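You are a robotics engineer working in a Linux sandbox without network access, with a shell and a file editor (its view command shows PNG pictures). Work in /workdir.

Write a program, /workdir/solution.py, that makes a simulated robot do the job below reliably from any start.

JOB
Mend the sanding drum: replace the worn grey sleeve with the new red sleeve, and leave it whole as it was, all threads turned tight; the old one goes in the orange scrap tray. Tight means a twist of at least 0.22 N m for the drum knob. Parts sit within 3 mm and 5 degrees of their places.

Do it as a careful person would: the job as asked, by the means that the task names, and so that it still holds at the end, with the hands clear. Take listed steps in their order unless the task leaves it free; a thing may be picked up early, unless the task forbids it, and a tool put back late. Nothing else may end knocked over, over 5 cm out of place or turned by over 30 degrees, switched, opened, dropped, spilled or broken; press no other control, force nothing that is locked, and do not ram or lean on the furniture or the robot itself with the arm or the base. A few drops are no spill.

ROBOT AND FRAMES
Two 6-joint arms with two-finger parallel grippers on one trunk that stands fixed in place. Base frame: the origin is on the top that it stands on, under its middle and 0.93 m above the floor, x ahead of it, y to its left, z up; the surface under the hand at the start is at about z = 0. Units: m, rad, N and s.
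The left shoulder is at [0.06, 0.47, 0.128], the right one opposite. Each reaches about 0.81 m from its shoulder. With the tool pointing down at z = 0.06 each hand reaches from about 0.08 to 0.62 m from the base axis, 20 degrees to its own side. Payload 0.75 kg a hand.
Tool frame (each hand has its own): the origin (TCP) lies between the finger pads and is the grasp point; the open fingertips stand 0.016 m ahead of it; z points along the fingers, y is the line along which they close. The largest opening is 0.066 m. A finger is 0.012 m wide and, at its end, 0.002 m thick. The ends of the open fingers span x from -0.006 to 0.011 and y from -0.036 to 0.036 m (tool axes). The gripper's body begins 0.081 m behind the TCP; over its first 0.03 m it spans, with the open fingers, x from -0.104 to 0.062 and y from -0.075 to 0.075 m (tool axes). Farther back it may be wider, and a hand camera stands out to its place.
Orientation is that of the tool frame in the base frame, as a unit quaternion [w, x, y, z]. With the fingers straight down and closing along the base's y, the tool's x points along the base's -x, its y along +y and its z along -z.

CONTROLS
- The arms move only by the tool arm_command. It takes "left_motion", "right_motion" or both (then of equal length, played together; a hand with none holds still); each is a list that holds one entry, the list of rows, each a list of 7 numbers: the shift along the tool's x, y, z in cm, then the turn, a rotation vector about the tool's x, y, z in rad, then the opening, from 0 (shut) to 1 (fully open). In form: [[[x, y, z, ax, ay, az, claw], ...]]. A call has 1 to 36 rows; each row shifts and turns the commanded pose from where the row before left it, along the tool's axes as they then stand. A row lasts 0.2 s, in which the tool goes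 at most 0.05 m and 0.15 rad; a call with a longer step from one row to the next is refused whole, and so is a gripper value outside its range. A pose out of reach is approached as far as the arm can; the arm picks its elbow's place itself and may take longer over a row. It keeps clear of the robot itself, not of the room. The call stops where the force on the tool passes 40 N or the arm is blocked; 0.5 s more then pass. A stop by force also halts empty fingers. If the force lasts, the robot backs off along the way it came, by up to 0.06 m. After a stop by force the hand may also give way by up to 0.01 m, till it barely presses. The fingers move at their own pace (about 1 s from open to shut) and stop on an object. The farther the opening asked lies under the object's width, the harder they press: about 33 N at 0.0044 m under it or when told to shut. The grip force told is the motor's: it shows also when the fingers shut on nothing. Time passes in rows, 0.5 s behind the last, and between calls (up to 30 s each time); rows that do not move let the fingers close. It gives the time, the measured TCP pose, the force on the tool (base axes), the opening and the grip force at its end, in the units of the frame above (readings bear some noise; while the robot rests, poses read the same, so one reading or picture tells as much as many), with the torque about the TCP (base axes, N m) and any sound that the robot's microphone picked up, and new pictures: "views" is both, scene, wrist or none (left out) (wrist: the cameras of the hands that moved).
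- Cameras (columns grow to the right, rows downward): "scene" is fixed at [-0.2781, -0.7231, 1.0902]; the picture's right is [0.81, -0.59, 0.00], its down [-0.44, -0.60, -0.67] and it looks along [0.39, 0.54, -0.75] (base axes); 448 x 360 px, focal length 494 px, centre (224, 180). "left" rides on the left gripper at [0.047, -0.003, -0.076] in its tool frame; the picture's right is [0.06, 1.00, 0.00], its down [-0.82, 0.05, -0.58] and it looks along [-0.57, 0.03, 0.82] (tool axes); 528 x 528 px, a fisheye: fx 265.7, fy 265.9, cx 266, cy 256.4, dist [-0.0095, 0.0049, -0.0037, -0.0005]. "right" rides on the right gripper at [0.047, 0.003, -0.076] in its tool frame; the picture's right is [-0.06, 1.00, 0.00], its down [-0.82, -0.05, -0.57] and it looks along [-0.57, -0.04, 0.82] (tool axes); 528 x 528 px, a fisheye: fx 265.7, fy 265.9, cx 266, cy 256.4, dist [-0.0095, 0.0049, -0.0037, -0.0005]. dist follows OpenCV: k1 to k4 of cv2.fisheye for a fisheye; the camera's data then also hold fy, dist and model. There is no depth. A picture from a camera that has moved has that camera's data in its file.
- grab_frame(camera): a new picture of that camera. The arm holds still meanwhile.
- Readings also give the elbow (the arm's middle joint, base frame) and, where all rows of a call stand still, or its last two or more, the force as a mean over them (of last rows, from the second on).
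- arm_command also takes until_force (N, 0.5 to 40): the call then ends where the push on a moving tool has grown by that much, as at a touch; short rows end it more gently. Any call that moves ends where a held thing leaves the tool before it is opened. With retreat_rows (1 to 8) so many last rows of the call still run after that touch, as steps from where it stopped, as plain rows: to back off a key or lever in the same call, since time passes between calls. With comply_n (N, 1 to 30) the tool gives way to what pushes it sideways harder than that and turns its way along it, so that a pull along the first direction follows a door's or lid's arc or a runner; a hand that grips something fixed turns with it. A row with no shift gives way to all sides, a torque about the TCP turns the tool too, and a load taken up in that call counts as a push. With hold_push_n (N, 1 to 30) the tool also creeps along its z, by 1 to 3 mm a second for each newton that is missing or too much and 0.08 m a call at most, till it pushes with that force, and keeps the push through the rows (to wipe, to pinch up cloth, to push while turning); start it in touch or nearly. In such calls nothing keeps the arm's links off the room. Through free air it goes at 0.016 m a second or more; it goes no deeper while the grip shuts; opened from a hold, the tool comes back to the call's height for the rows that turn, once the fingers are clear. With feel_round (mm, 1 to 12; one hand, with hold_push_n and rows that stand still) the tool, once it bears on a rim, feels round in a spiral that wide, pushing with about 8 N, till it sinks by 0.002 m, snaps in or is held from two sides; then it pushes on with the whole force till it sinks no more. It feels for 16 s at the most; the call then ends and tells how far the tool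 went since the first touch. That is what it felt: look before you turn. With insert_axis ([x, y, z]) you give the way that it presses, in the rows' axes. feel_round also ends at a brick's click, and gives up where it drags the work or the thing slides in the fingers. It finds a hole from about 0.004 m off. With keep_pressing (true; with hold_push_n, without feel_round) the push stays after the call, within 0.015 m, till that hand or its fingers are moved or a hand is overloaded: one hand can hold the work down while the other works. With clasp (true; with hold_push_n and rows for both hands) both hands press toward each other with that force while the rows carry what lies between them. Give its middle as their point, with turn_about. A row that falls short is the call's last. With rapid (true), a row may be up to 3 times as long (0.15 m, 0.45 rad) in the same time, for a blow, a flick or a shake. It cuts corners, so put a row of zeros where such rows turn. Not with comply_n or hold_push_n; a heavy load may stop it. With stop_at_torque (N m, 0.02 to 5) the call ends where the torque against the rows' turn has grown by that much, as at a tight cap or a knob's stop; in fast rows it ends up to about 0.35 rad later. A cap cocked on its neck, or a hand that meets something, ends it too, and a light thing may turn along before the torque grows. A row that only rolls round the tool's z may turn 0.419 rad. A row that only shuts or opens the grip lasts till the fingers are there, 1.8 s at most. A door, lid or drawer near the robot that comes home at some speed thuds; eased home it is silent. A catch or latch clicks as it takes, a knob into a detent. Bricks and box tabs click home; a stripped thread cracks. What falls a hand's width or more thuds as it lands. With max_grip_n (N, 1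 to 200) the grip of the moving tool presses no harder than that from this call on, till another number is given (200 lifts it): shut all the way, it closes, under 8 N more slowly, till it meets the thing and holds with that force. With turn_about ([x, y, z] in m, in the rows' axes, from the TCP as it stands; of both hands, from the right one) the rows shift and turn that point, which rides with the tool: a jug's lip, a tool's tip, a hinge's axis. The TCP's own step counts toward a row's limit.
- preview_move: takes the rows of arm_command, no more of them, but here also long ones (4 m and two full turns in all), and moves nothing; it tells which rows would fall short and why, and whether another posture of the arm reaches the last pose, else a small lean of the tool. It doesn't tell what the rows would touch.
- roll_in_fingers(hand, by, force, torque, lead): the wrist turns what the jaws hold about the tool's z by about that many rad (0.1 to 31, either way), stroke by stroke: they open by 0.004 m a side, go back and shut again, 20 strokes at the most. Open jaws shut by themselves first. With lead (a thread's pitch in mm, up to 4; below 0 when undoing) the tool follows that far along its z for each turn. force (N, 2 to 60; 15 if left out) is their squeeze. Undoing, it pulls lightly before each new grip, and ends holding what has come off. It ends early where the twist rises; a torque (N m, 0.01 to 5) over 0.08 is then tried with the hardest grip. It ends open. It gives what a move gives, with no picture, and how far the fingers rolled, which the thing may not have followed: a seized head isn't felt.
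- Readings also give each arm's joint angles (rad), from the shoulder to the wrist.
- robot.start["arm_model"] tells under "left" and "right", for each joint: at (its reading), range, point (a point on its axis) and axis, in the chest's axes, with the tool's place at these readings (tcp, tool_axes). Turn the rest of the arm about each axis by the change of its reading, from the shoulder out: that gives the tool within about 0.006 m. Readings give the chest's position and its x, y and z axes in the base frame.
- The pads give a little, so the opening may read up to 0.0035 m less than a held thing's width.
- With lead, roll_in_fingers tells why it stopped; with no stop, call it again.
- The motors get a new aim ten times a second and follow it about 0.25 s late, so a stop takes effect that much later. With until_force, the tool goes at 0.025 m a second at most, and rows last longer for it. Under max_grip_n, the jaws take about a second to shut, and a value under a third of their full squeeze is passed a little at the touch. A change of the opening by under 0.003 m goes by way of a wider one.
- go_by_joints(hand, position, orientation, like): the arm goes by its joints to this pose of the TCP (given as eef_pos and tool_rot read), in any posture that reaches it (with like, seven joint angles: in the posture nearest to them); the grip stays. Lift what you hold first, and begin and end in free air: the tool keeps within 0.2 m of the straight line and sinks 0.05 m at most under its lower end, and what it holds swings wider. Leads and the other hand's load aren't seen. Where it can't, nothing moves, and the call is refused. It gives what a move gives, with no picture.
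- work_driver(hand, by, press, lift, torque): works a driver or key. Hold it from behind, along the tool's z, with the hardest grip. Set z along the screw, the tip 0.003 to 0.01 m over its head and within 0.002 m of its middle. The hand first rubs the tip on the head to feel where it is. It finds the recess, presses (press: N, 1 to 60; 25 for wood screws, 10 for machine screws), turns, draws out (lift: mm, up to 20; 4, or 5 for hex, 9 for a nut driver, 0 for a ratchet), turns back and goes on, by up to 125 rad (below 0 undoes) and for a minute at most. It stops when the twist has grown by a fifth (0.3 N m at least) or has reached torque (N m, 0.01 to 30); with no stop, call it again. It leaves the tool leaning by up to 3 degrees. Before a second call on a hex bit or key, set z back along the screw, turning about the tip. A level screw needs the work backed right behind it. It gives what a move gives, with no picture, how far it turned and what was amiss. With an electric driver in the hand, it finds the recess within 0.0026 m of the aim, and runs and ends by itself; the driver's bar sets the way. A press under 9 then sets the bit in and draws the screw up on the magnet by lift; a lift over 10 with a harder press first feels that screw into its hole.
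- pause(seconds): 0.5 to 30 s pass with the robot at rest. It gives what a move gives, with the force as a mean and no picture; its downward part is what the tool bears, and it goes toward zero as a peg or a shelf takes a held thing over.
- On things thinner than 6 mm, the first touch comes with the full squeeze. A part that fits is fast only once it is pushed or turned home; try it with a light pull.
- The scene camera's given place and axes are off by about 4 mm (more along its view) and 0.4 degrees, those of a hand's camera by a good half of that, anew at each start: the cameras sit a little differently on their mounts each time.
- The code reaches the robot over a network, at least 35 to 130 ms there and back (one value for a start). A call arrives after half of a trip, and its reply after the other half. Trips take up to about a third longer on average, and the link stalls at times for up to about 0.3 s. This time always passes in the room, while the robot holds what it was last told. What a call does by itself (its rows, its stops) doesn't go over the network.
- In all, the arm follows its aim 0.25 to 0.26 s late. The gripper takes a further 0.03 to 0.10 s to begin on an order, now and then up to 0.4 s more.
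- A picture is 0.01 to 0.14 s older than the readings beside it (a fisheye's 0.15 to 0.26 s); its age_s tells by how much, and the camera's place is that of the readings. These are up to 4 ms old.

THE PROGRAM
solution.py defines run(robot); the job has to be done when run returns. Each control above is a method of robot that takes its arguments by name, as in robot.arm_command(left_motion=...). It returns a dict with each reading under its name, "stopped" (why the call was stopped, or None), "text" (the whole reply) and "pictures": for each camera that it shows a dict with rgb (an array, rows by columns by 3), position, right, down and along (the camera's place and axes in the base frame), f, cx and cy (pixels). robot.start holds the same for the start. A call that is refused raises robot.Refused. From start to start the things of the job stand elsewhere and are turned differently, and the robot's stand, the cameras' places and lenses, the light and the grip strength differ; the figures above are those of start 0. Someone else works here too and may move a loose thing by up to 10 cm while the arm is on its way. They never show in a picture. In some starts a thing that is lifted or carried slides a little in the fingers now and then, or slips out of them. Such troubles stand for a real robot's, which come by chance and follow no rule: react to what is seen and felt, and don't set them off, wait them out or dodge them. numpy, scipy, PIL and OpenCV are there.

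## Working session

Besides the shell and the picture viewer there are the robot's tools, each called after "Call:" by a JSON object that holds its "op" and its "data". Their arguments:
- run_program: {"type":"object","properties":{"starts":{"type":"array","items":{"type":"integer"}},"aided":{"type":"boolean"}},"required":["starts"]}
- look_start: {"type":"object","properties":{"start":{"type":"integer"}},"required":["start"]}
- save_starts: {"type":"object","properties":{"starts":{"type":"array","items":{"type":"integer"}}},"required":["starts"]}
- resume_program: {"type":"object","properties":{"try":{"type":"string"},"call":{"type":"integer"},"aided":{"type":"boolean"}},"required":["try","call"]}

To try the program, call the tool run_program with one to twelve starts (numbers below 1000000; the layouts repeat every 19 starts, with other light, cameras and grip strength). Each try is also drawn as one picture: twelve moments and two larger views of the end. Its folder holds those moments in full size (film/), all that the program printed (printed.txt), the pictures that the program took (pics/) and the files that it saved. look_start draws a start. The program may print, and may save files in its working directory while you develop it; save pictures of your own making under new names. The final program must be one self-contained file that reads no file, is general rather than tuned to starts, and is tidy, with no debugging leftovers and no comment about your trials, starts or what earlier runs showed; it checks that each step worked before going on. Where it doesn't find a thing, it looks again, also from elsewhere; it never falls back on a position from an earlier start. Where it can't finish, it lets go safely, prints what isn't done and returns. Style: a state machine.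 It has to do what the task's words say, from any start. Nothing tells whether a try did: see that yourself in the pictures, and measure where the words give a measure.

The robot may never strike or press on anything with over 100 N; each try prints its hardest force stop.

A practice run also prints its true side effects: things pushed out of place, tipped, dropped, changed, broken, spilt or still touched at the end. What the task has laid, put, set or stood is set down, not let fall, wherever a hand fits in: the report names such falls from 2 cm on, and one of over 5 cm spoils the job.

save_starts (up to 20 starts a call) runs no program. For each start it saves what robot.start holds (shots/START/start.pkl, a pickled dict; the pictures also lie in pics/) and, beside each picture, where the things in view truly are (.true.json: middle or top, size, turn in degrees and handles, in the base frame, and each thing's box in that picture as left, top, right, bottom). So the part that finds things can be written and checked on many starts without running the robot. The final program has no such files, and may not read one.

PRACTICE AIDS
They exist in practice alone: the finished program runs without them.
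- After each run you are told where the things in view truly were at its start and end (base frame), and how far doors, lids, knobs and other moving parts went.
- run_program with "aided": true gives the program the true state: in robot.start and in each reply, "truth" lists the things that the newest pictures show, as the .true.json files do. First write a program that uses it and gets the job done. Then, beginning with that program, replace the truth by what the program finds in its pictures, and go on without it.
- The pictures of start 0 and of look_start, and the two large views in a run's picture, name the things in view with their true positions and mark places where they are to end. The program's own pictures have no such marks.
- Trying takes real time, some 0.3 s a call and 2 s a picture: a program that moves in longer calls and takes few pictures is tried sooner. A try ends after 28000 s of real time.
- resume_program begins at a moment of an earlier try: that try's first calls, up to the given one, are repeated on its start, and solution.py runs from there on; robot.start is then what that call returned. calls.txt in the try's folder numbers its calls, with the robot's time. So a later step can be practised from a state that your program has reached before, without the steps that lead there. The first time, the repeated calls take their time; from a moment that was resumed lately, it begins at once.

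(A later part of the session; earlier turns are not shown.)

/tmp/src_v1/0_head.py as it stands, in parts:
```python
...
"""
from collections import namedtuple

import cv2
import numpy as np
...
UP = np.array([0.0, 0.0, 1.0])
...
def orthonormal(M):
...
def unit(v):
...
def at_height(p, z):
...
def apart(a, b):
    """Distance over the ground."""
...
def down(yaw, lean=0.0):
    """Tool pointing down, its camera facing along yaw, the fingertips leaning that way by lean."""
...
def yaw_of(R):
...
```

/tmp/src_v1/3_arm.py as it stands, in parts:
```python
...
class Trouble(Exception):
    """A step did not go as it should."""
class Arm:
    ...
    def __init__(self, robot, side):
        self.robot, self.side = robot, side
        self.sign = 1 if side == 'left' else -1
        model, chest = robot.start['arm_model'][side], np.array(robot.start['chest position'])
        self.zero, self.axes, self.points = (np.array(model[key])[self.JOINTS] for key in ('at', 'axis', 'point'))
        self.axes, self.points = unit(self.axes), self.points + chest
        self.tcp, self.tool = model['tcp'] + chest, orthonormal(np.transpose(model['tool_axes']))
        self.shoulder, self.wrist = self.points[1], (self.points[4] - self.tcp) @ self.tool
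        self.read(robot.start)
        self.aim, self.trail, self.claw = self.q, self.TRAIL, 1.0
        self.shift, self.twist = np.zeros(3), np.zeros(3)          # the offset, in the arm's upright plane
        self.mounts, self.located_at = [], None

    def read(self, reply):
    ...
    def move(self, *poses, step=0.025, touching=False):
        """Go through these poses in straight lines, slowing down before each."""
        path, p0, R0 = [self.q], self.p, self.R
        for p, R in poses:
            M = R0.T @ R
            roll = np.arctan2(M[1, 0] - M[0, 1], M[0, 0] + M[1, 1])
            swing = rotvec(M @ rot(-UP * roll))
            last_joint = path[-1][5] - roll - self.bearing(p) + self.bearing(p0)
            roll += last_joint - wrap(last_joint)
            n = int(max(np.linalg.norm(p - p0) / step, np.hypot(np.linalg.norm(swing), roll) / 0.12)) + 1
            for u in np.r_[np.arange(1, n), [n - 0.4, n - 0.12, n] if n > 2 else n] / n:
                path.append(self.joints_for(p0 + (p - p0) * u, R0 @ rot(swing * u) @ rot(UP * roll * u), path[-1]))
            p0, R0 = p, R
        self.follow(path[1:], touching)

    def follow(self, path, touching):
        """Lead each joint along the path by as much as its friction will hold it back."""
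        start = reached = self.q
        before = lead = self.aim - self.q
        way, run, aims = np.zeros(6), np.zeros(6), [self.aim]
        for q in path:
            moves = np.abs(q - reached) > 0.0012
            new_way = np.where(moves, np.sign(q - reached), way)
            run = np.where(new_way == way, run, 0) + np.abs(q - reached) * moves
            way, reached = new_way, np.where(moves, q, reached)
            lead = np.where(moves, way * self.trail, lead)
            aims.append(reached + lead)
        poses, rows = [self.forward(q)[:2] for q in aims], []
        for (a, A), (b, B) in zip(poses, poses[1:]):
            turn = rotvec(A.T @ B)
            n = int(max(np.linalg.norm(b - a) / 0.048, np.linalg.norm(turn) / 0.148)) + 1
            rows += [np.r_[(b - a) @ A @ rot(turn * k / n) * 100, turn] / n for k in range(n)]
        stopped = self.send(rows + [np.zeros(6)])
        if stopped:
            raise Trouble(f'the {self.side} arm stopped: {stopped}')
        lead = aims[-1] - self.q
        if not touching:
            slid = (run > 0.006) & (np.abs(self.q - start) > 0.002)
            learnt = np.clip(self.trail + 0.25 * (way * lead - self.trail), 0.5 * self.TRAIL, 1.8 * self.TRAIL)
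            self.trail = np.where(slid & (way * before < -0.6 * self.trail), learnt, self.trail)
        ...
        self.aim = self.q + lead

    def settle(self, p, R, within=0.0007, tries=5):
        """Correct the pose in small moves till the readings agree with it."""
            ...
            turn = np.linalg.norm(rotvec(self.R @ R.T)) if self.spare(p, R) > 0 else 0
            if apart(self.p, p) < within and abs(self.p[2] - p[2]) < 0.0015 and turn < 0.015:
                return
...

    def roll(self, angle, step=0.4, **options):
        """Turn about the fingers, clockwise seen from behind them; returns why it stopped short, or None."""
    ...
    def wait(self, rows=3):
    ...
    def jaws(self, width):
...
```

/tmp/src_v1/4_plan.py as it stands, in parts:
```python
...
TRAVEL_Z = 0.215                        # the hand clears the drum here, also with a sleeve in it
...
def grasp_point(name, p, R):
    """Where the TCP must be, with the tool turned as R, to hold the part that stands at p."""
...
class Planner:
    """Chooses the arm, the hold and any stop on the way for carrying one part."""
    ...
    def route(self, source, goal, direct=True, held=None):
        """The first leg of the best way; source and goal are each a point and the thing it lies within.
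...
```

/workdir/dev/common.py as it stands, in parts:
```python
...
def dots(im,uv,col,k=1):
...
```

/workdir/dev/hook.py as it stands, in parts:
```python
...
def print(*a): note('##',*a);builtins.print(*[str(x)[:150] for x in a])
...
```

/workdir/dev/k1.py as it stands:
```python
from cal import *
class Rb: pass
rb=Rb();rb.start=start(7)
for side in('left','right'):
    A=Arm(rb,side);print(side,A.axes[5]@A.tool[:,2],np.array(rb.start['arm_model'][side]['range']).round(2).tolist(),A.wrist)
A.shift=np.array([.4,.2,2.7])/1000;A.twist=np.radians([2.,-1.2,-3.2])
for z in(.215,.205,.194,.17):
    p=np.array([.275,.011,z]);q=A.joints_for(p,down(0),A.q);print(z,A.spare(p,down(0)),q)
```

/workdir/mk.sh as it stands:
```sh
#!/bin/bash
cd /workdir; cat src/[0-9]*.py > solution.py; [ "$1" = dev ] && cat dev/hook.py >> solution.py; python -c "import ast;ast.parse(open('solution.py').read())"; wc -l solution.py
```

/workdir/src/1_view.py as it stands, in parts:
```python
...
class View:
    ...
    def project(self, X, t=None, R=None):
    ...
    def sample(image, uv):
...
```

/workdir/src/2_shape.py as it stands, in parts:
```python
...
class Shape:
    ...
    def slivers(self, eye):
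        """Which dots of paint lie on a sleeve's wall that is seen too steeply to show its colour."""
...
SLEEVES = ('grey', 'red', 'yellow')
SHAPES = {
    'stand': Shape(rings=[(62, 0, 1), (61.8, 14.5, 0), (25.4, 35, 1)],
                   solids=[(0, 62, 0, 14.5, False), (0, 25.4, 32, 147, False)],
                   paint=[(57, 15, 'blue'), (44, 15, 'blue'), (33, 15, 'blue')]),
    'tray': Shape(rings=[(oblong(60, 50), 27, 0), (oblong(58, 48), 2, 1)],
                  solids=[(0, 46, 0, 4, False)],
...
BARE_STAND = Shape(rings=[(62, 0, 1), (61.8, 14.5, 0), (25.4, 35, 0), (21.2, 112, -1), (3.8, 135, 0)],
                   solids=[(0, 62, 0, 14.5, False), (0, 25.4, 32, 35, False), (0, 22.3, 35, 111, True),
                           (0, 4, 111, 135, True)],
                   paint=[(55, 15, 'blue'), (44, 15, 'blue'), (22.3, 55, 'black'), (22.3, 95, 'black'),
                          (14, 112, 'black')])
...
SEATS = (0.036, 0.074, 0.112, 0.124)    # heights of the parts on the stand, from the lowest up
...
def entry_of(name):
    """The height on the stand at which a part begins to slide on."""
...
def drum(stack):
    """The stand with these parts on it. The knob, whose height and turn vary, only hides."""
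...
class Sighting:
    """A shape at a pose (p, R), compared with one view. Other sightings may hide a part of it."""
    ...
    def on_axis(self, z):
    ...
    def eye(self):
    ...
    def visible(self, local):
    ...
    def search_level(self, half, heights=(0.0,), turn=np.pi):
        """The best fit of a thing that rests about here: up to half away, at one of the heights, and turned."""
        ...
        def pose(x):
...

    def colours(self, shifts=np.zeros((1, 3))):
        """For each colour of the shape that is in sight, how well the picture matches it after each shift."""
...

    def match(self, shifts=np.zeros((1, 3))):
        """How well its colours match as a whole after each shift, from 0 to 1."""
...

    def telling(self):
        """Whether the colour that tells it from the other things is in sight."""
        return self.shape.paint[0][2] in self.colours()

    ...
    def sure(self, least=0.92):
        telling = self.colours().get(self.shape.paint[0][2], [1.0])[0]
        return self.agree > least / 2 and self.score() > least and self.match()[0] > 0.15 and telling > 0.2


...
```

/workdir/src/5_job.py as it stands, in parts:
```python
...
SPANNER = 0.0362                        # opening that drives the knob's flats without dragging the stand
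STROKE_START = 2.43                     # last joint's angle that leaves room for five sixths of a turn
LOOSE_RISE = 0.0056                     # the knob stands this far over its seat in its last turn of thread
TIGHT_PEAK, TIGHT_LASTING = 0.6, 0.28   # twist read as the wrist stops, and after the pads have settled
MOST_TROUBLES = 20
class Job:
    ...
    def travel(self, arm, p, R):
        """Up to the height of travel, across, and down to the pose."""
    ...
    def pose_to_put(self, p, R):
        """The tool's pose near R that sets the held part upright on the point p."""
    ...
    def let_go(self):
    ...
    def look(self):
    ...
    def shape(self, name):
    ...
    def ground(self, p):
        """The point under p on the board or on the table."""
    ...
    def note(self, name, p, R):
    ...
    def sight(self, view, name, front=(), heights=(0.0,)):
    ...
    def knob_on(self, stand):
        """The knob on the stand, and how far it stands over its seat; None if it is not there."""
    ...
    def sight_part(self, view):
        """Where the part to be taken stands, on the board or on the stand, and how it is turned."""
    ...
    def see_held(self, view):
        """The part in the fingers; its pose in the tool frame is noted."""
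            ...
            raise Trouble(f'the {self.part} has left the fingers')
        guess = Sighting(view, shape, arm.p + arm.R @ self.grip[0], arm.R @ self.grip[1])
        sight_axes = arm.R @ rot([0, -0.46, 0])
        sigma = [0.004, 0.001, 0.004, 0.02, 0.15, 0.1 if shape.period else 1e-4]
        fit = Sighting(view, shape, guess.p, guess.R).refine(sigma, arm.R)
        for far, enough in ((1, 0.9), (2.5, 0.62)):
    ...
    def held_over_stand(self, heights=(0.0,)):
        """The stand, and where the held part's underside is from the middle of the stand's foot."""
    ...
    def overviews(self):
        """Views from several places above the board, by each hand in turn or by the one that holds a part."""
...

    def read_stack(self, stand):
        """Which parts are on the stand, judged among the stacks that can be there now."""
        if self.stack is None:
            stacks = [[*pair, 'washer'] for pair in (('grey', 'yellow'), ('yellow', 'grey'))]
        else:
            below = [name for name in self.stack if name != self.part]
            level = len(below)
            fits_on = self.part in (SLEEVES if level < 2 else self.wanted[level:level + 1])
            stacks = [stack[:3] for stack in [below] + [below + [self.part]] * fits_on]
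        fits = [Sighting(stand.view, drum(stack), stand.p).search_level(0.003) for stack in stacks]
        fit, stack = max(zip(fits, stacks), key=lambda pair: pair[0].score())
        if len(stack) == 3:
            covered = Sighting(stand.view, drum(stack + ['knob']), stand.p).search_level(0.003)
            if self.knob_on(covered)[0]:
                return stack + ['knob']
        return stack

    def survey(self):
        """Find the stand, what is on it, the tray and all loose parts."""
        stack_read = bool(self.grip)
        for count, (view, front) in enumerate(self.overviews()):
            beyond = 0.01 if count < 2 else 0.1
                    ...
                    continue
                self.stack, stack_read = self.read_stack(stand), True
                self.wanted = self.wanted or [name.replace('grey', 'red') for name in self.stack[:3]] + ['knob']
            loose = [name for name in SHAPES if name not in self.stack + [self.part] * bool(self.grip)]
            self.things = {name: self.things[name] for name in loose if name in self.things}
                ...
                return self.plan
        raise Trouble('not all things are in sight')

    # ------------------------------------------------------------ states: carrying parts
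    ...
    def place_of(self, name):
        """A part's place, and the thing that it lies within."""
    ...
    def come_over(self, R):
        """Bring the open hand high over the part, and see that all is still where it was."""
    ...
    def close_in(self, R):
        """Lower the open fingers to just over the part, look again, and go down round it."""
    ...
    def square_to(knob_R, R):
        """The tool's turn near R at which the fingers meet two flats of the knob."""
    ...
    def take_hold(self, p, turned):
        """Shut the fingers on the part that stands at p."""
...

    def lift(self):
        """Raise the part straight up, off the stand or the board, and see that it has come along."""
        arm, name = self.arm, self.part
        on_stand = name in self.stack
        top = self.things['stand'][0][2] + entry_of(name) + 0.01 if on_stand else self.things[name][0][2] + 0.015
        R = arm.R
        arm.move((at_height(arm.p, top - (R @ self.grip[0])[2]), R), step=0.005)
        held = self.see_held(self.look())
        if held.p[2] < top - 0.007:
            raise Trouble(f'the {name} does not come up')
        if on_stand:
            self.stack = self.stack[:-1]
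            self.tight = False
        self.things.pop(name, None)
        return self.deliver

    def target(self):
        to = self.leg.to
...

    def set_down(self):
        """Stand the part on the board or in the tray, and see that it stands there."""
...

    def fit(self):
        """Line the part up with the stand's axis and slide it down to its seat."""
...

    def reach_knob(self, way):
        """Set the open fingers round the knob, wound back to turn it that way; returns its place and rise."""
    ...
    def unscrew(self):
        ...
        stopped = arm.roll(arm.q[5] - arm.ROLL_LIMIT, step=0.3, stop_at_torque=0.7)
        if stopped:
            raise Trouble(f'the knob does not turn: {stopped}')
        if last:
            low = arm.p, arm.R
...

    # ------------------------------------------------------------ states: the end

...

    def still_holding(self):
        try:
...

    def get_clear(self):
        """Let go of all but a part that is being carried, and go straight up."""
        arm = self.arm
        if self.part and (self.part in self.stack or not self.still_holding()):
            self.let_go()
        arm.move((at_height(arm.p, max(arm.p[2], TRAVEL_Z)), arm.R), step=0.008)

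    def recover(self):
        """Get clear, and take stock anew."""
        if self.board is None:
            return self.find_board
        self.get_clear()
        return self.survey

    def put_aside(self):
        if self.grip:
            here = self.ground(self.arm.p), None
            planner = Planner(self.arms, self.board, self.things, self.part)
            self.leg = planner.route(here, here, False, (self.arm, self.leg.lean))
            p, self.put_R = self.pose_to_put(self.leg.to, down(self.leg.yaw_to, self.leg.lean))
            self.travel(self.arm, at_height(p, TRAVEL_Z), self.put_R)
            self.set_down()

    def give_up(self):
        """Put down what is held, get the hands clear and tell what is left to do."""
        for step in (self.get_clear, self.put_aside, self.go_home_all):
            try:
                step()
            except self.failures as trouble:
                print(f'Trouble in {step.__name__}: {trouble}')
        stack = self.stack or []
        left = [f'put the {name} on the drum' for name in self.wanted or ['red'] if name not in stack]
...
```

View /workdir/dev/z.png

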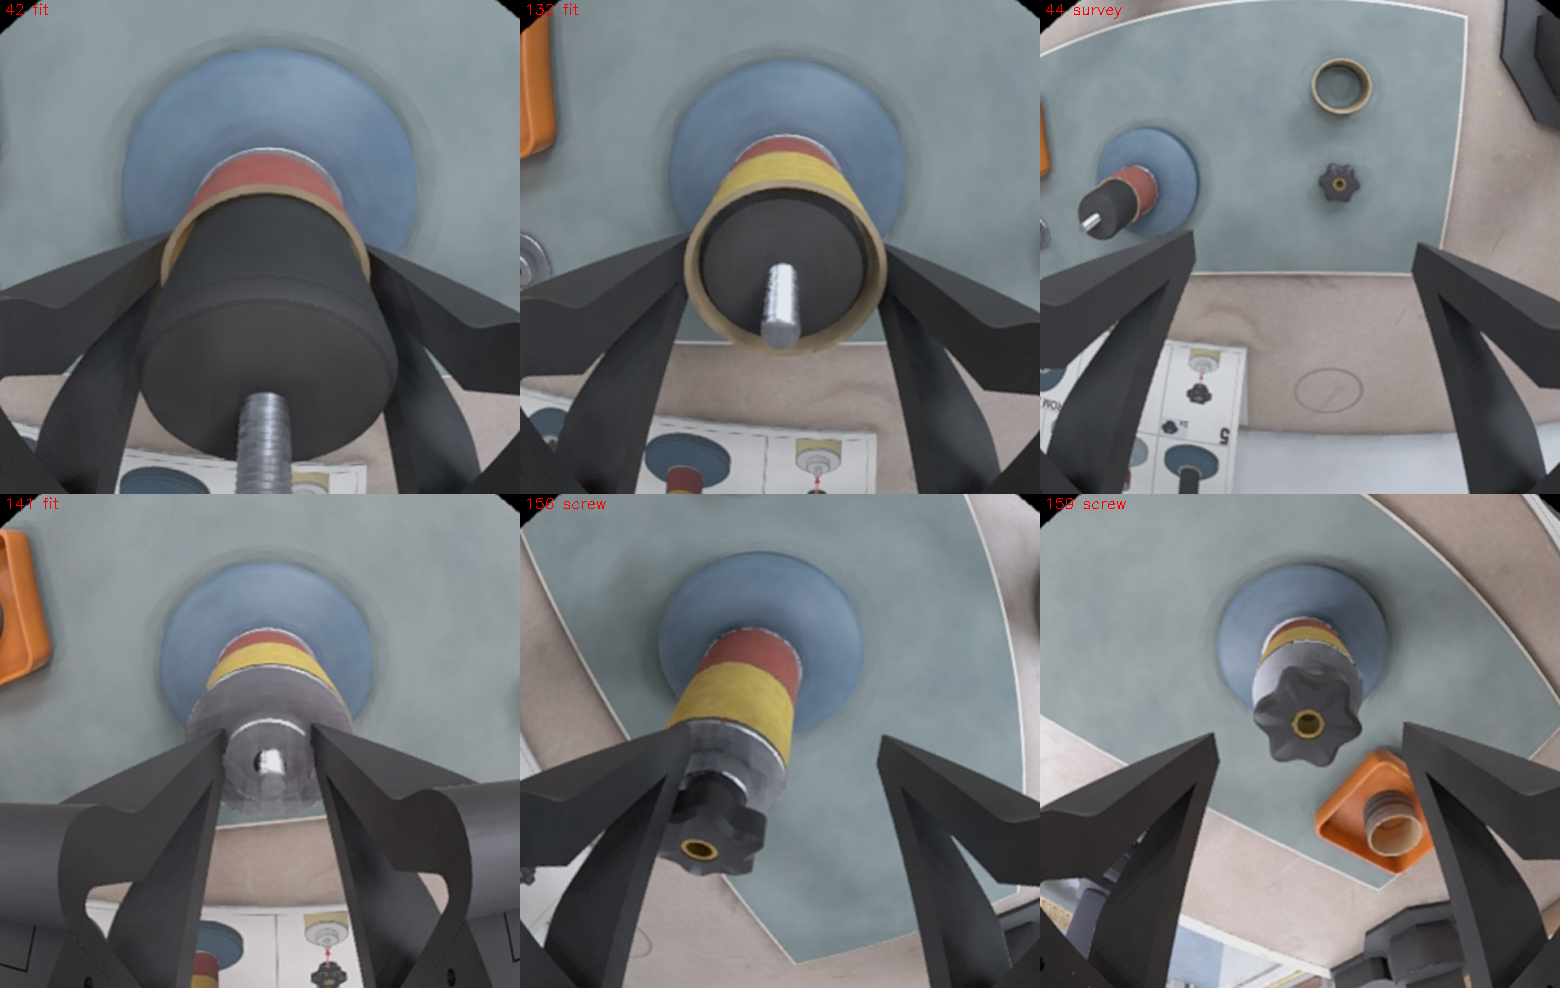

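```bash
cd /workdir && python - <<'E'
def sub(f,a,b,n=1):
    s=open(f).read();assert s.count(a)>=1,(f,a);open(f,'w').write(s.replace(a,b) if n==0 else s.replace(a,b,n))
def cut(f,a,b,new):
    s=open(f).read();i=s.index(a);j=s.index(b,i) if b else len(s);open(f,'w').write(s[:i]+new+s[j:])
f='src/3_arm.py'
cut(f,"        self.zero, self.axes, self.points =","        self.shoulder, self.wrist",'''        at, axes, points = (np.array(model[key])[self.JOINTS] for key in ('at', 'axis', 'point'))
        self.tcp, self.tool = model['tcp'] + chest, orthonormal(np.transpose(model['tool_axes']))
        self.senses = np.r_[np.ones(5), -np.sign(axes[5] @ self.tool[:, 2])]     # both last joints count alike
        self.zero, self.axes, self.points = at * self.senses, unit(axes) * self.senses[:, None], points + chest
''')
sub(f,"[self.JOINTS]\n        self.read_p","[self.JOINTS] * self.senses\n        self.read_p")
sub(f,"""        if stopped:
            raise Trouble(f'the {self.side} arm stopped: {stopped}')
""","""        if stopped and not touching:
            raise Trouble(f'the {self.side} arm stopped: {stopped}')
""")
sub(f,"        lead = aims[-1] - self.q\n","        lead = np.zeros(6) if stopped else aims[-1] - self.q\n")
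sub(f,'"""Go through these poses in straight lines, slowing down before each."""','"""Go through these poses in straight lines; with touching, something may end the move early."""')
sub(f,"abs(self.p[2] - p[2]) < 0.0015 and turn < 0.015","abs(self.p[2] - p[2]) < max(within, 0.0015) and turn < 0.015")
f='src/2_shape.py'
cut(f,"    def colours(self","    def match(self",'''    def paint(self, shifts):
        """Where its dots of paint that are in sight fall in the picture after each shift, and their colours."""
        seen = self.visible(self.shape.dots) & ~self.shape.slivers(self.eye())
        uv = self.view.project(self.shape.dots[seen] @ self.R.T + (self.p + shifts)[:, None])
        return uv, self.shape.tints[seen]

    def colours(self, shifts=np.zeros((1, 3))):
        """For each colour of the shape that is in sight, how well the picture matches it after each shift."""
        uv, names = self.paint(shifts)
        return {name: self.view.sample(self.view.colour(name), uv[:, names == name]).mean(1)
                for name in dict.fromkeys(names) if np.sum(names == name) > 3}

    def looks(self, *colours):
        """Which of these colours the picture shows most where the telling colour should be."""
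        uv, names = self.paint(np.zeros((1, 3)))
        uv = uv[0, names == self.shape.tints[0]]
        return max(colours, key=lambda colour: self.view.sample(self.view.colour(colour), uv).sum())

''')
sub(f,"get(self.shape.paint[0][2], [1.0])","get(self.shape.tints[0], [1.0])")
sub(f,"return self.shape.paint[0][2] in self.colours()","return self.shape.tints[0] in self.colours()")
f='src/5_job.py'
sub(f,"LOOSE_RISE = 0.0056                     # the knob stands this far over its seat in its last turn of thread\n",
"LOOSE_RISE = 0.0061                     # the knob stands this far over its seat in the thread's first turn\nSNUG_RISE = 0.0012                      # and this far when a stroke may bring it onto the washer\n")
cut(f,"    def read_stack","    def survey",'''    def read_stack(self, stand):
        """The parts on the stand, from below."""
        view, stack = stand.view, []
        for seat in SEATS[:2]:
            colour = Sighting(view, SHAPES['grey'], stand.on_axis(seat)).looks('black', *SLEEVES)
            if colour == 'black':
                return stack
            stack.append(colour)
        stand = Sighting(view, drum(stack), self.things['stand'][0]).search_level(0.003)
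        if self.knob_on(stand)[0]:
            return stack + ['washer', 'knob']
        top = Sighting(view, SHAPES['washer'], stand.on_axis(SEATS[2])).looks('black', 'steel')
        return stack + ['washer'] * (top == 'steel')

''')
sub(f,"in enumerate(self.overviews()):","in enumerate(chain(self.overviews(), self.overviews())):")
sub('src/0_head.py',"from collections import namedtuple\n","from collections import namedtuple\nfrom itertools import chain\n")
sub(f,"""                self.stack, stack_read = self.read_stack(stand), True
                self.wanted = self.wanted or [name.replace('grey', 'red') for name in self.stack[:3]] + ['knob']
""","""                stack = self.read_stack(stand)
                if self.wanted is None and sorted(stack) != ['grey', 'knob', 'washer', 'yellow']:
                    continue
                self.stack, stack_read = stack, True
                self.wanted = self.wanted or [name.replace('grey', 'red') for name in stack]
""")
sub(f,"        raise Trouble('not all things are in sight')\n","        print('Not all things are in sight.')\n        return self.give_up\n")
sub(f,"""        guess = Sighting(view, shape, arm.p + arm.R @ self.grip[0], arm.R @ self.grip[1])
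""","""        core = [Sighting(view, BARE_STAND, self.things['stand'][0])] if 'stand' in self.things else []
        guess = Sighting(view, shape, arm.p + arm.R @ self.grip[0], arm.R @ self.grip[1], core)
""")
sub(f,"fit = Sighting(view, shape, guess.p, guess.R).refine","fit = Sighting(view, shape, guess.p, guess.R, core).refine")
cut(f,"    def lift(self)","    def target",'''    def lift(self):
        """Raise the part straight up, off the stand or the board, and see that it has come along."""
        arm, name = self.arm, self.part
        if name in self.stack:
            clear = self.things['stand'][0][2] + entry_of(name) + 0.003
            self.stack, self.tight = self.stack[:-1], False
        else:
            clear = self.things.pop(name)[0][2] + 0.008
        p, R = arm.p, arm.R
        for _ in range(3):
            arm.move((at_height(p, clear + 0.01 - (R @ self.grip[0])[2]), R), step=0.005)
            if self.see_held(self.look()).p[2] > clear:
                return self.deliver
        raise Trouble(f'the {name} does not come up')

''')
cut(f,"    def set_down","    def fit(self)",'''    def lower_and_release(self, place):
        arm = self.arm
        arm.settle(*self.pose_to_put(place + UP * 0.008, self.put_R), within=0.004, tries=2)
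        p, R = self.pose_to_put(place, self.put_R)
        for _ in range(2):
            if arm.p[2] > p[2] + 0.003:
                arm.move((at_height(arm.p, p[2] - 0.001), R), step=0.003, touching=True)
        self.note(self.part, arm.p + arm.R @ self.grip[0], arm.R @ self.grip[1])
        self.let_go()
        arm.move((arm.p + UP * 0.06, arm.R), step=0.012)

    def set_down(self):
        """Stand the part on the board or in the tray, and see that it stands there."""
        place = self.target()
        self.arm.move(self.pose_to_put(place + UP * 0.015, self.put_R), step=0.012)
        self.see_held(self.look())
        self.lower_and_release(place)
        self.sight(self.look(), self.part)
        return self.plan

''')
cut(f,"    def reach_knob","    # ------------------------------------------------------------ states: the end",'''    def centre_on_knob(self, within):
        """Look, and set the open fingers square round the knob; returns its pose."""
        arm = self.arm
        p, turned = self.sight_part(self.look())
        R = down(yaw_of(arm.R))
        R = self.square_to(turned, R) if within < 0.001 else R
        arm.settle(grasp_point('knob', p, R), R, within)
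        return p, turned

    def reach_knob(self, way):
        """Set the open fingers round the knob, wound back to turn it that way; returns its pose and rise."""
        arm = self.arm
        self.strokes += 1
        if self.strokes > 24:
            raise Trouble('the knob turns without end')
        seat = self.place_of('knob')[0]
        if apart(arm.p, seat) > 0.015 or arm.p[2] > seat[2] + 0.045:
            self.come_over(down(0))
            arm.roll(arm.q[5] - way * STROKE_START)
            p, turned = self.close_in(down(yaw_of(arm.R)))
        else:
            self.let_go()
            self.centre_on_knob(0.003)
            arm.roll(arm.q[5] - way * STROKE_START)
            p, turned = self.centre_on_knob(0.0008)
        return p, turned, p[2] - seat[2]

    def unscrew(self):
        """One stroke that undoes the knob; at the thread's end with a firm hold and a try to lift it."""
        arm = self.arm
        p, turned, rise = self.reach_knob(-1)
        last = rise > LOOSE_RISE or self.strokes > 8
        if last or self.tight or self.strokes == 1:
            self.take_hold(p, turned)
        else:
            arm.jaws(SPANNER)
        if self.grip and not last:
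            arm.roll(-1.0, step=0.2)
            self.grip, self.tight = None, False
            arm.jaws(SPANNER)
        if arm.roll(arm.q[5] - arm.ROLL_LIMIT, step=0.3, stop_at_torque=0.7) or not last:
            return self.unscrew
        low = arm.p, arm.R
        arm.move((arm.p + UP * 0.008, arm.R), step=0.002, touching=True)
        if self.held_over_stand(heights=(0, 0.004, 0.008))[1][2] > SEATS[3] + 0.0105:
            return self.lift
        arm.move(low, step=0.002, touching=True)
        return self.unscrew

    def screw(self):
        """One stroke that runs the knob down, with a firm hold at the thread's start and near the seat."""
        arm = self.arm
        if not self.grip or arm.q[5] < 0:
            p, turned, rise = self.reach_knob(1)
            if rise > 0.004 and self.strokes > 8:
                self.strokes = 0
                return self.unscrew
            if SNUG_RISE < rise < LOOSE_RISE:
                arm.jaws(SPANNER)
            else:
                self.take_hold(p, turned)
            if rise > LOOSE_RISE:
                arm.move((arm.p - UP * 0.002, arm.R), step=0.002, touching=True)
        stopped = arm.roll(arm.q[5] + arm.ROLL_LIMIT, step=0.3, stop_at_torque=0.22)
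        return self.tighten if stopped or arm.torque > 0.2 else self.screw

    def tighten(self):
        """Turn the seated knob on in small steps till the twist is well over what is asked."""
        arm = self.arm
        p, turned, rise = self.reach_knob(1)
        if rise > SNUG_RISE:
            return self.screw
        self.take_hold(p, turned)
        width, slipping = arm.opening, False
        while arm.q[5] > 0.3 - arm.ROLL_LIMIT and not self.tight and not slipping:
            stopped = arm.roll(0.25 if arm.torque < 0.2 else 0.1, step=0.06)
            first, slipping = arm.torque, stopped or arm.opening > width + 0.002
            if first > TIGHT_PEAK or slipping:
                arm.wait(12)
                self.tight = arm.torque > TIGHT_LASTING or first > (0.4 if slipping else 1.25 * TIGHT_PEAK)
        self.let_go()
        return self.plan if self.tight else self.tighten

''')
cut(f,"    def still_holding","    def give_up",'''    def get_clear(self):
        """Let go of all but a part that is being carried, and go straight up."""
        arm = self.arm
        if self.part and (not self.grip or self.part in self.stack or arm.opening < 0.01):
            self.let_go()
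        arm.move((at_height(arm.p, max(arm.p[2], TRAVEL_Z)), arm.R), step=0.008)

    def put_aside(self):
        """Set down on a free spot whatever the hand holds."""
        if self.grip:
            here = self.ground(self.arm.p), None
            planner = Planner(self.arms, self.board, self.things, self.part)
            leg = planner.route(here, here, False, (self.arm, self.leg.lean))
            p, self.put_R = self.pose_to_put(leg.to + UP * 0.03, down(leg.yaw_to, leg.lean))
            self.travel(self.arm, p, self.put_R)
            self.lower_and_release(leg.to)

    def recover(self):
        """Get clear, put down a part that sits badly in the fingers, and take stock anew."""
        if self.board is None:
            return self.find_board
        self.get_clear()
        if self.grip:
            try:
                self.see_held(self.look())
            except Trouble:
                self.get_clear()
                self.put_aside()
        return self.survey

''')
E
python - <<'E'
s=open('/workdir/src/5_job.py').read()
a='''        if last or self.tight or self.strokes == 1:
            self.take_hold(p, turned)
        else:
            arm.jaws(SPANNER)
        if self.grip and not last:
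            arm.roll(-1.0, step=0.2)
            self.grip, self.tight = None, False
            arm.jaws(SPANNER)
'''
b='''        if last or rise < SNUG_RISE and self.strokes > 3:
            self.take_hold(p, turned)
        else:
            arm.jaws(SPANNER)
'''
assert a in s;open('/workdir/src/5_job.py','w').write(s.replace(a,b))
E
./mk.sh dev; cd dev; python k1.py; python p1.py | tail -22
```

```text
1561 solution.py
left -0.9999996771770476 [[-3.05, 3.05], [-1.82, 1.22], [0.0, 0.0], [0.03, 3.11], [-3.05, 3.05], [-1.83, 2.2], [-3.05, 3.05]] [-0.0001 -0.0001 -0.1997]
right -0.9999996833205355 [[-3.05, 3.05], [-1.82, 1.22], [0.0, 0.0], [0.03, 3.11], [-3.05, 3.05], [-1.83, 2.2], [-3.05, 3.05]] [-0.0001  0.0001 -0.1997]
0.215 -0.002857058949158442 [ 1.164   0.7247  0.5111 -0.0365  1.9079 -1.0917]
0.205 0.0017957681114125768 [ 1.1643  0.731   0.5346 -0.0373  1.898  -1.0929]
0.194 0.006761055584643905 [ 1.1643  0.7048  0.6209 -0.0366  1.838  -1.0952]
0.17 0.01701949542006831 [ 1.1643  0.6733  0.7592 -0.0358  1.7312 -1.0991]
    kno:l0 0>0 [0.3  0.19] c1.9 | was:l0 0>0 [0.4  0.19] c1.9 | yel:l0 0>0 [0.26 0.27] c2.0 | gre:r0 0>0 tray c0.4 | red:l0 0>0 stand c0.0 | yel:l0 0>0 stand c0.0 | was:l0 0>0 stand c0.0 | kno:l0 0>0 stand c0.0
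8 [ 0.275 -0.12 ] 1.2 
    kno:r0 0>0 [ 0.34 -0.26] c1.9 | was:r0 0>0 [0.27 0.04] c2.1 | yel:r0 0>0 [0.17 0.03] c2.1 | gre:r0 0>0 tray c0.0 | red:l0 0>-15 [ 0.35 -0.  ] c2.3 | red:r0 -15>0 stand c0.1 | yel:r0 0>0 stand c0.0 | was:r0 0>0 stand c0.0 | kno:r0 0>0 stand c0.0
9 [ 0.282 -0.033] 1.0 
    kno:r0 0>0 [ 0.38 -0.19] c1.9 | was:r0 0>0 [ 0.39 -0.09] c2.0 | yel:r0 0>-45 [ 0.17 -0.11] c2.6 | gre:r0 0>0 tray c0.0 | red:l0 0>0 stand c1.4 | yel:r0 -45>0 stand c0.3 | was:r0 0>0 stand c0.0 | kno:r0 0>0 stand c0.0
10 [0.257 0.017] 0.9 
    kno:l0 0>0 [0.23 0.2 ] c1.9 | was:l0 0>0 [0.16 0.15] c1.9 | yel:l0 0>0 [0.37 0.23] c1.9 | gre:r0 0>0 tray c0.2 | red:l0 0>0 stand c0.0 | yel:l0 0>0 stand c0.0 | was:l0 0>0 stand c0.0 | kno:l0 0>0 stand c0.0
11 [ 0.289 -0.001] 0.9 
    kno:r0 0>0 [ 0.34 -0.2 ] c2.0 | was:l0 0>0 [0.32 0.2 ] c2.3 | yel:l0 0>0 [0.27 0.13] c2.3 | gre:r0 0>0 tray c0.1 | red:l0 0>0 stand c0.2 | yel:l0 0>0 stand c0.2 | was:l0 0>0 stand c0.2 | kno:r0 0>0 stand c0.1
12 incomplete ['sanding drum stand', 'new red sleeve', 'yellow sleeve', 'flange washer', 'drum knob', 'worn grey sleeve', 'scrap', 'orange scrap tray', 'spare bar lamp']
13 [ 0.34  -0.064] 1.0 
    kno:r0 0>0 [ 0.32 -0.19] c1.8 | was:r0 0>0 [ 0.22 -0.2 ] c1.9 | yel:r0 0>0 [ 0.41 -0.22] c1.9 | gre:r0 0>0 tray c0.0 | red:r0 0>0 stand c0.7 | yel:r0 0>0 stand c0.0 | was:r0 0>0 stand c0.0 | kno:r0 0>0 stand c0.0
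14 [ 0.264 -0.058] 1.1 
    kno:r0 0>0 [ 0.3  -0.21] c1.9 | was:r0 0>0 [ 0.31 -0.31] c2.0 | yel:r0 0>0 [0.14 0.07] c2.1 | gre:r0 0>0 tray c0.0 | red:l0 0>0 stand c2.1 | yel:r0 0>0 stand c0.0 | was:r0 0>0 stand c0.0 | kno:r0 0>0 stand c0.0
15 [0.283 0.025] 0.9 
    kno:l0 0>0 [0.24 0.19] c1.9 | was:l0 0>0 [0.4  0.24] c1.9 | yel:l0 0>0 [0.39 0.14] c2.0 | gre:r0 0>0 tray c1.1 | red:l0 0>0 stand c0.0 | yel:l0 0>0 stand c0.0 | was:l0 0>0 stand c0.0 | kno:l0 0>0 stand c0.0
16 [0.371 0.067] 1.2 
    kno:l0 0>0 [0.38 0.2 ] c1.8 | was:l0 0>0 [0.28 0.22] c1.9 | yel:l0 0>0 [0.42 0.28] c1.9 | gre:l0 0>0 [ 0.22 -0.05] c2.1 | gre:r0 0>0 tray c0.0 | red:l0 -15>0 stand c0.1 | yel:l0 0>0 stand c0.0 | was:l0 0>0 stand c0.0 | kno:l0 0>0 stand c0.0
17 [ 0.294 -0.045] 1.1 
    kno:r0 0>0 [ 0.41 -0.21] c1.9 | was:r0 0>0 [0.15 0.07] c2.1 | yel:r0 0>0 [ 0.41 -0.1 ] c2.0 | gre:r0 0>0 tray c0.0 | red:l0 0>0 stand c2.1 | yel:r0 0>0 stand c0.0 | was:r0 0>0 stand c0.0 | kno:r0 0>0 stand c0.0
18 [ 0.174 -0.021] 0.9 
    kno:l0 0>0 [0.12 0.2 ] c1.9 | was:r0 0>0 [ 0.35 -0.2 ] c2.0 | yel:r0 0>0 [ 0.16 -0.16] c1.9 | gre:r0 0>0 tray c0.0 | red:l0 0>0 stand c0.0 | yel:r0 0>0 stand c0.0 | was:r0 0>0 stand c0.0 | kno:l0 0>0 stand c0.0
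```

```bash
cd /workdir && sed -i 's/last = rise > LOOSE_RISE or self.strokes > 8$/last = rise > LOOSE_RISE - 0.0015 * (self.strokes > 8)/' src/5_job.py && ./mk.sh dev && grep -n "last = " src/5_job.py
cat > dev/sum.sh <<'E'
#!/bin/bash
# usage: sum.sh RUN
for d in /workdir/runs/$(printf %03d $1)_*; do echo "--- $(basename $d): $(grep -c '^== unscrew' $d/log.txt) un, $(grep -c '^== screw' $d/log.txt) sc, $(grep -c '^== tighten' $d/log.txt) ti, $(grep '^==' $d/log.txt | tail -1)"; grep -n -E "^##|TRUTH|STOP|SOUND|Error|File" $d/log.txt | cut -c1-${2:-170} | head -${3:-25}; done
E
chmod +x dev/sum.sh
```

```text
1561 solution.py
493:        last = rise > LOOSE_RISE - 0.0015 * (self.strokes > 8)
```

Call:
{"op": "run_program", "data": {"starts": [1,2,3,5,8,12], "aided": true}}

```text
start 1: the program ran to its end; ended at 1208 s after 621 calls; force stops 0; side effects: none; picture: runs/017_start1/film.png
truly, at the start (base frame, m): sanding drum stand middle [0.221, -0.091, 0.079], turned -101.0 degrees; new red sleeve middle [0.211, 0.148, 0.03], turned -43.0 degrees; yellow sleeve middle [0.221, -0.091, 0.104], turned -101.0 degrees; flange washer middle [0.221, -0.091, 0.129], turned -101.0 degrees; drum knob middle [0.221, -0.091, 0.146], turned -101.0 degrees; worn grey sleeve middle [0.221, -0.091, 0.066], turned -101.0 degrees; scrap top [0.211, -0.271, 0.015], turned -97.0 degrees; long cardboard box middle [0.34, -0.68, 0.1], turned -178.0 degrees; orange scrap tray middle [0.211, -0.271, 0.025], turned -97.0 degrees
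truly, at the end (base frame, m): sanding drum stand middle [0.22, -0.092, 0.079], turned -100.0 degrees; new red sleeve middle [0.22, -0.091, 0.066], turned -44.0 degrees; yellow sleeve middle [0.22, -0.091, 0.104], turned -101.0 degrees; flange washer middle [0.22, -0.092, 0.129], turned -103.0 degrees; drum knob middle [0.33, -0.206, 0.023], turned -120.0 degrees; worn grey sleeve middle [0.211, -0.271, 0.034], turned -100.0 degrees; scrap top [0.211, -0.271, 0.015], turned -97.0 degrees; long cardboard box middle [0.34, -0.68, 0.1], turned -178.0 degrees; orange scrap tray middle [0.211, -0.271, 0.025], turned -97.0 degrees
Trouble in fetch: the grey is not where it was
Trouble in fetch: the grey is not where it was
Trouble in fetch: the grey is not where it was
Trouble in fetch: the grey is not where it was
Trouble in fetch: the grey is not where it was
Trouble in fetch: the grey is not where it was
Trouble in fetch: the grey is not where it was
Trouble in fetch: the grey is not where it was
Trouble in fetch: the grey is not where it was
Trouble in fetch: the grey is not where it was
Trouble in fetch: the grey is not where it was
Trouble in fetch: the grey is not where it was
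Trouble in fetch: the grey is not where it was
Trouble in fetch: the grey is not where it was
Trouble in fetch: the grey is not where it was
Trouble in fetch: the grey is not where it was
Trouble in fetch: the grey is not where it was
Trouble in fetch: the grey is not where it was
Trouble in fetch: the grey is not where it was
Trouble in fetch: the grey is not where it was
Trouble in fetch: the grey is not where it was
Not done: put the knob on the drum; tighten the knob; put the grey in the tray

start 2: the program ran to its end; ended at 628 s after 353 calls; force stops 0; side effects: none; picture: runs/017_start2/film.png
truly, at the start (base frame, m): sanding drum stand middle [0.374, -0.027, 0.079], turned -107.0 degrees; new red sleeve middle [0.278, 0.154, 0.03], turned -12.0 degrees; yellow sleeve middle [0.374, -0.027, 0.104], turned -107.0 degrees; flange washer middle [0.374, -0.027, 0.129], turned -107.0 degrees; drum knob middle [0.374, -0.027, 0.146], turned -107.0 degrees; worn grey sleeve middle [0.374, -0.027, 0.066], turned -107.0 degrees; scrap top [0.257, -0.238, 0.015], turned -97.0 degrees; orange scrap tray middle [0.257, -0.238, 0.025], turned -97.0 degrees; sanding drum kit board middle [0.333, -0.026, 0.006], turned -97.0 degrees; sanding drum leaflet middle [0.676, 0.099, 0.133], turned -91.0 degrees
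truly, at the end (base frame, m): sanding drum stand middle [0.373, -0.027, 0.079], turned -105.0 degrees; new red sleeve middle [0.372, -0.027, 0.066], turned -11.0 degrees; yellow sleeve middle [0.372, -0.027, 0.104], turned -104.0 degrees; flange washer middle [0.382, -0.294, 0.017], turned -112.0 degrees; drum knob middle [0.391, -0.194, 0.023], turned -60.0 degrees; worn grey sleeve middle [0.256, -0.237, 0.034], turned -105.0 degrees; scrap top [0.257, -0.239, 0.015], turned -97.0 degrees; long cardboard box middle [0.39, -0.68, 0.1], turned -178.0 degrees; orange scrap tray middle [0.257, -0.239, 0.025], turned -97.0 degrees
Trouble in fetch: the grey is not where it was
Not all things are in sight.
Not done: put the washer on the drum; put the knob on the drum; tighten the knob; put the grey in the tray

start 3: the program ran to its end; ended at 856 s after 519 calls; force stops 0; side effects: none; picture: runs/017_start3/film.png
truly, at the start (base frame, m): sanding drum stand middle [0.266, -0.056, 0.079], turned -89.0 degrees; new red sleeve middle [0.264, 0.087, 0.03], turned -26.0 degrees; yellow sleeve middle [0.266, -0.056, 0.104], turned -89.0 degrees; flange washer middle [0.266, -0.056, 0.129], turned -89.0 degrees; drum knob middle [0.266, -0.056, 0.146], turned -89.0 degrees; worn grey sleeve middle [0.266, -0.056, 0.066], turned -89.0 degrees; scrap top [0.264, -0.213, 0.015], turned -82.0 degrees; orange scrap tray middle [0.264, -0.213, 0.025], turned -82.0 degrees; sanding drum kit board middle [0.283, 0.012, 0.006], turned -82.0 degrees; sanding drum leaflet middle [0.64, -0.02, 0.133], turned -96.0 degrees
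truly, at the end (base frame, m): sanding drum stand middle [0.267, -0.06, 0.079], turned -100.0 degrees; new red sleeve middle [0.267, -0.059, 0.066], turned -39.0 degrees; yellow sleeve middle [0.267, -0.06, 0.104], turned -106.0 degrees; flange washer middle [0.267, -0.059, 0.129], turned -86.0 degrees; drum knob middle [0.267, -0.06, 0.146], turned 20.0 degrees; worn grey sleeve middle [0.263, -0.214, 0.034], turned -89.0 degrees; scrap top [0.264, -0.213, 0.015], turned -82.0 degrees; long cardboard box middle [0.34, -0.68, 0.1], turned -178.0 degrees; orange scrap tray middle [0.264, -0.213, 0.025], turned -82.0 degrees
truly, parts that move: end chest top drawer slides from 0 (shut) to 420 (open) mm: 0 at the start, 0 to 0 on the way, 0 at the end
Trouble in fit: the washer does not go down to its seat
Trouble in fit: the washer does not go down to its seat
Trouble in fit: the washer does not go down to its seat
Trouble in fetch: the grey is not where it was
Done: the drum has its new sleeve, the knob is tight and the worn sleeve is in the tray.

start 5: the program ran to its end; ended at 1080 s after 519 calls; force stops 0; side effects: none; picture: runs/017_start5/film.png
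truly, at the start (base frame, m): sanding drum stand middle [0.38, -0.182, 0.079], turned -129.0 degrees; new red sleeve middle [0.399, 0.028, 0.03], turned -110.0 degrees; yellow sleeve middle [0.38, -0.182, 0.104], turned -129.0 degrees; flange washer middle [0.38, -0.182, 0.129], turned -129.0 degrees; drum knob middle [0.38, -0.182, 0.146], turned -129.0 degrees; worn grey sleeve middle [0.38, -0.182, 0.066], turned -129.0 degrees; scrap top [0.342, -0.36, 0.015], turned -83.0 degrees; orange scrap tray middle [0.342, -0.36, 0.025], turned -83.0 degrees; spare bar lamp middle [0.177, 0.667, 0.011], turned -172.0 degrees; sanding drum kit board middle [0.367, -0.136, 0.006], turned -83.0 degrees; long cardboard box middle [0.39, -0.78, 0.1], turned -178.0 degrees
truly, at the end (base frame, m): sanding drum stand middle [0.38, -0.182, 0.079], turned -129.0 degrees; new red sleeve middle [0.38, -0.181, 0.066], turned -110.0 degrees; yellow sleeve middle [0.38, -0.182, 0.104], turned -129.0 degrees; flange washer middle [0.381, -0.182, 0.129], turned -125.0 degrees; drum knob middle [0.468, -0.304, 0.023], turned -63.0 degrees; worn grey sleeve middle [0.344, -0.361, 0.034], turned -130.0 degrees; scrap top [0.342, -0.36, 0.015], turned -83.0 degrees; orange scrap tray middle [0.342, -0.36, 0.025], turned -83.0 degrees; spare bar lamp middle [0.177, 0.667, 0.011], turned -172.0 degrees; long cardboard box middle [0.39, -0.78, 0.1], turned -178.0 degrees; sanding drum kit board middle [0.367, -0.136, 0.006], turned -83.0 degrees
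Trouble in fetch: the grey is not where it was
Trouble in fetch: the grey is not where it was
Trouble in fetch: the grey is not where it was
Trouble in fetch: the grey is not where it was
Trouble in fetch: the grey is not where it was
Trouble in fetch: the grey is not where it was
Trouble in fetch: the grey is not where it was
Trouble in fetch: the grey is not where it was
Trouble in fetch: the grey is not where it was
Trouble in fetch: the grey is not where it was
Trouble in fetch: the grey is not where it was
Trouble in fetch: the grey is not where it was
Trouble in fetch: the grey is not where it was
Trouble in fetch: the grey is not where it was
Trouble in fetch: the grey is not where it was
Trouble in fetch: the grey is not where it was
Trouble in fetch: the grey is not where it was
Trouble in fetch: the grey is not where it was
Trouble in fetch: the grey is not where it was
Trouble in fetch: the grey is not where it was
Trouble in fetch: the grey is not where it was
Not done: put the knob on the drum; tighten the knob; put the grey in the tray

start 8: the program ran to its end; ended at 686 s after 400 calls; force stops 0; side effects: none; picture: runs/017_start8/film.png
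truly, at the start (base frame, m): sanding drum stand middle [0.275, -0.12, 0.079], turned -110.0 degrees; new red sleeve middle [0.18, 0.129, 0.03], turned -148.0 degrees; yellow sleeve middle [0.275, -0.12, 0.104], turned -110.0 degrees; flange washer middle [0.275, -0.12, 0.129], turned -110.0 degrees; drum knob middle [0.275, -0.12, 0.146], turned -110.0 degrees; worn grey sleeve middle [0.275, -0.12, 0.066], turned -110.0 degrees; scrap top [0.207, -0.277, 0.015], turned -92.0 degrees; orange scrap tray middle [0.207, -0.277, 0.025], turned -92.0 degrees; sanding drum kit board middle [0.264, -0.058, 0.006], turned -92.0 degrees; long cardboard box middle [0.34, -0.73, 0.1], turned -178.0 degrees
truly, at the end (base frame, m): sanding drum stand middle [0.273, -0.129, 0.079], turned 95.0 degrees; new red sleeve middle [0.273, -0.129, 0.066], turned 53.0 degrees; yellow sleeve middle [0.273, -0.129, 0.104], turned 86.0 degrees; flange washer middle [0.273, -0.129, 0.129], turned 78.0 degrees; drum knob middle [0.273, -0.129, 0.146], turned 158.0 degrees; worn grey sleeve middle [0.206, -0.275, 0.034], turned -111.0 degrees; scrap top [0.207, -0.277, 0.015], turned -92.0 degrees; long cardboard box middle [0.34, -0.73, 0.1], turned -178.0 degrees; orange scrap tray middle [0.207, -0.277, 0.025], turned -92.0 degrees
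Done: the drum has its new sleeve, the knob is tight and the worn sleeve is in the tray.

start 12: the program ran to its end; ended at 1372 s after 644 calls; force stops 0; side effects: none; picture: runs/017_start12/film.png
truly, at the start (base frame, m): sanding drum stand middle [0.224, -0.118, 0.079], turned -98.0 degrees; new red sleeve middle [0.256, 0.152, 0.03], turned -68.0 degrees; yellow sleeve middle [0.224, -0.118, 0.104], turned -98.0 degrees; flange washer middle [0.224, -0.118, 0.129], turned -98.0 degrees; drum knob middle [0.224, -0.118, 0.146], turned -98.0 degrees; worn grey sleeve middle [0.224, -0.118, 0.066], turned -98.0 degrees; scrap top [0.209, -0.282, 0.015], turned -86.0 degrees; orange scrap tray middle [0.209, -0.282, 0.025], turned -86.0 degrees; spare bar lamp middle [0.128, 0.667, 0.011], turned -172.0 degrees
truly, at the end (base frame, m): sanding drum stand middle [0.223, -0.118, 0.079], turned -97.0 degrees; new red sleeve middle [0.223, -0.118, 0.066], turned -68.0 degrees; yellow sleeve middle [0.224, -0.118, 0.104], turned -96.0 degrees; flange washer middle [0.316, -0.316, 0.017], turned -97.0 degrees; drum knob middle [0.331, -0.213, 0.023], turned 121.0 degrees; worn grey sleeve middle [0.206, -0.279, 0.034], turned -98.0 degrees; scrap top [0.209, -0.282, 0.015], turned -86.0 degrees; orange scrap tray middle [0.209, -0.282, 0.025], turned -86.0 degrees; long cardboard box middle [0.34, -0.78, 0.1], turned -178.0 degrees; spare bar lamp middle [0.128, 0.667, 0.011], turned -172.0 degrees; sanding drum leaflet middle [0.614, -0.206, 0.133], turned -88.0 degrees
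Trouble in fetch: the grey is not where it was
Trouble in fetch: the grey is not where it was
Trouble in fetch: the grey is not where it was
Trouble in fetch: the grey is not where it was
Trouble in fetch: the grey is not where it was
Trouble in fetch: the grey is not where it was
Trouble in fetch: the grey is not where it was
Trouble in fetch: the grey is not where it was
Trouble in fetch: the grey is not where it was
Trouble in fetch: the grey is not where it was
Not all things are in sight.
Not done: put the washer on the drum; put the knob on the drum; tighten the knob; put the grey in the tray
```

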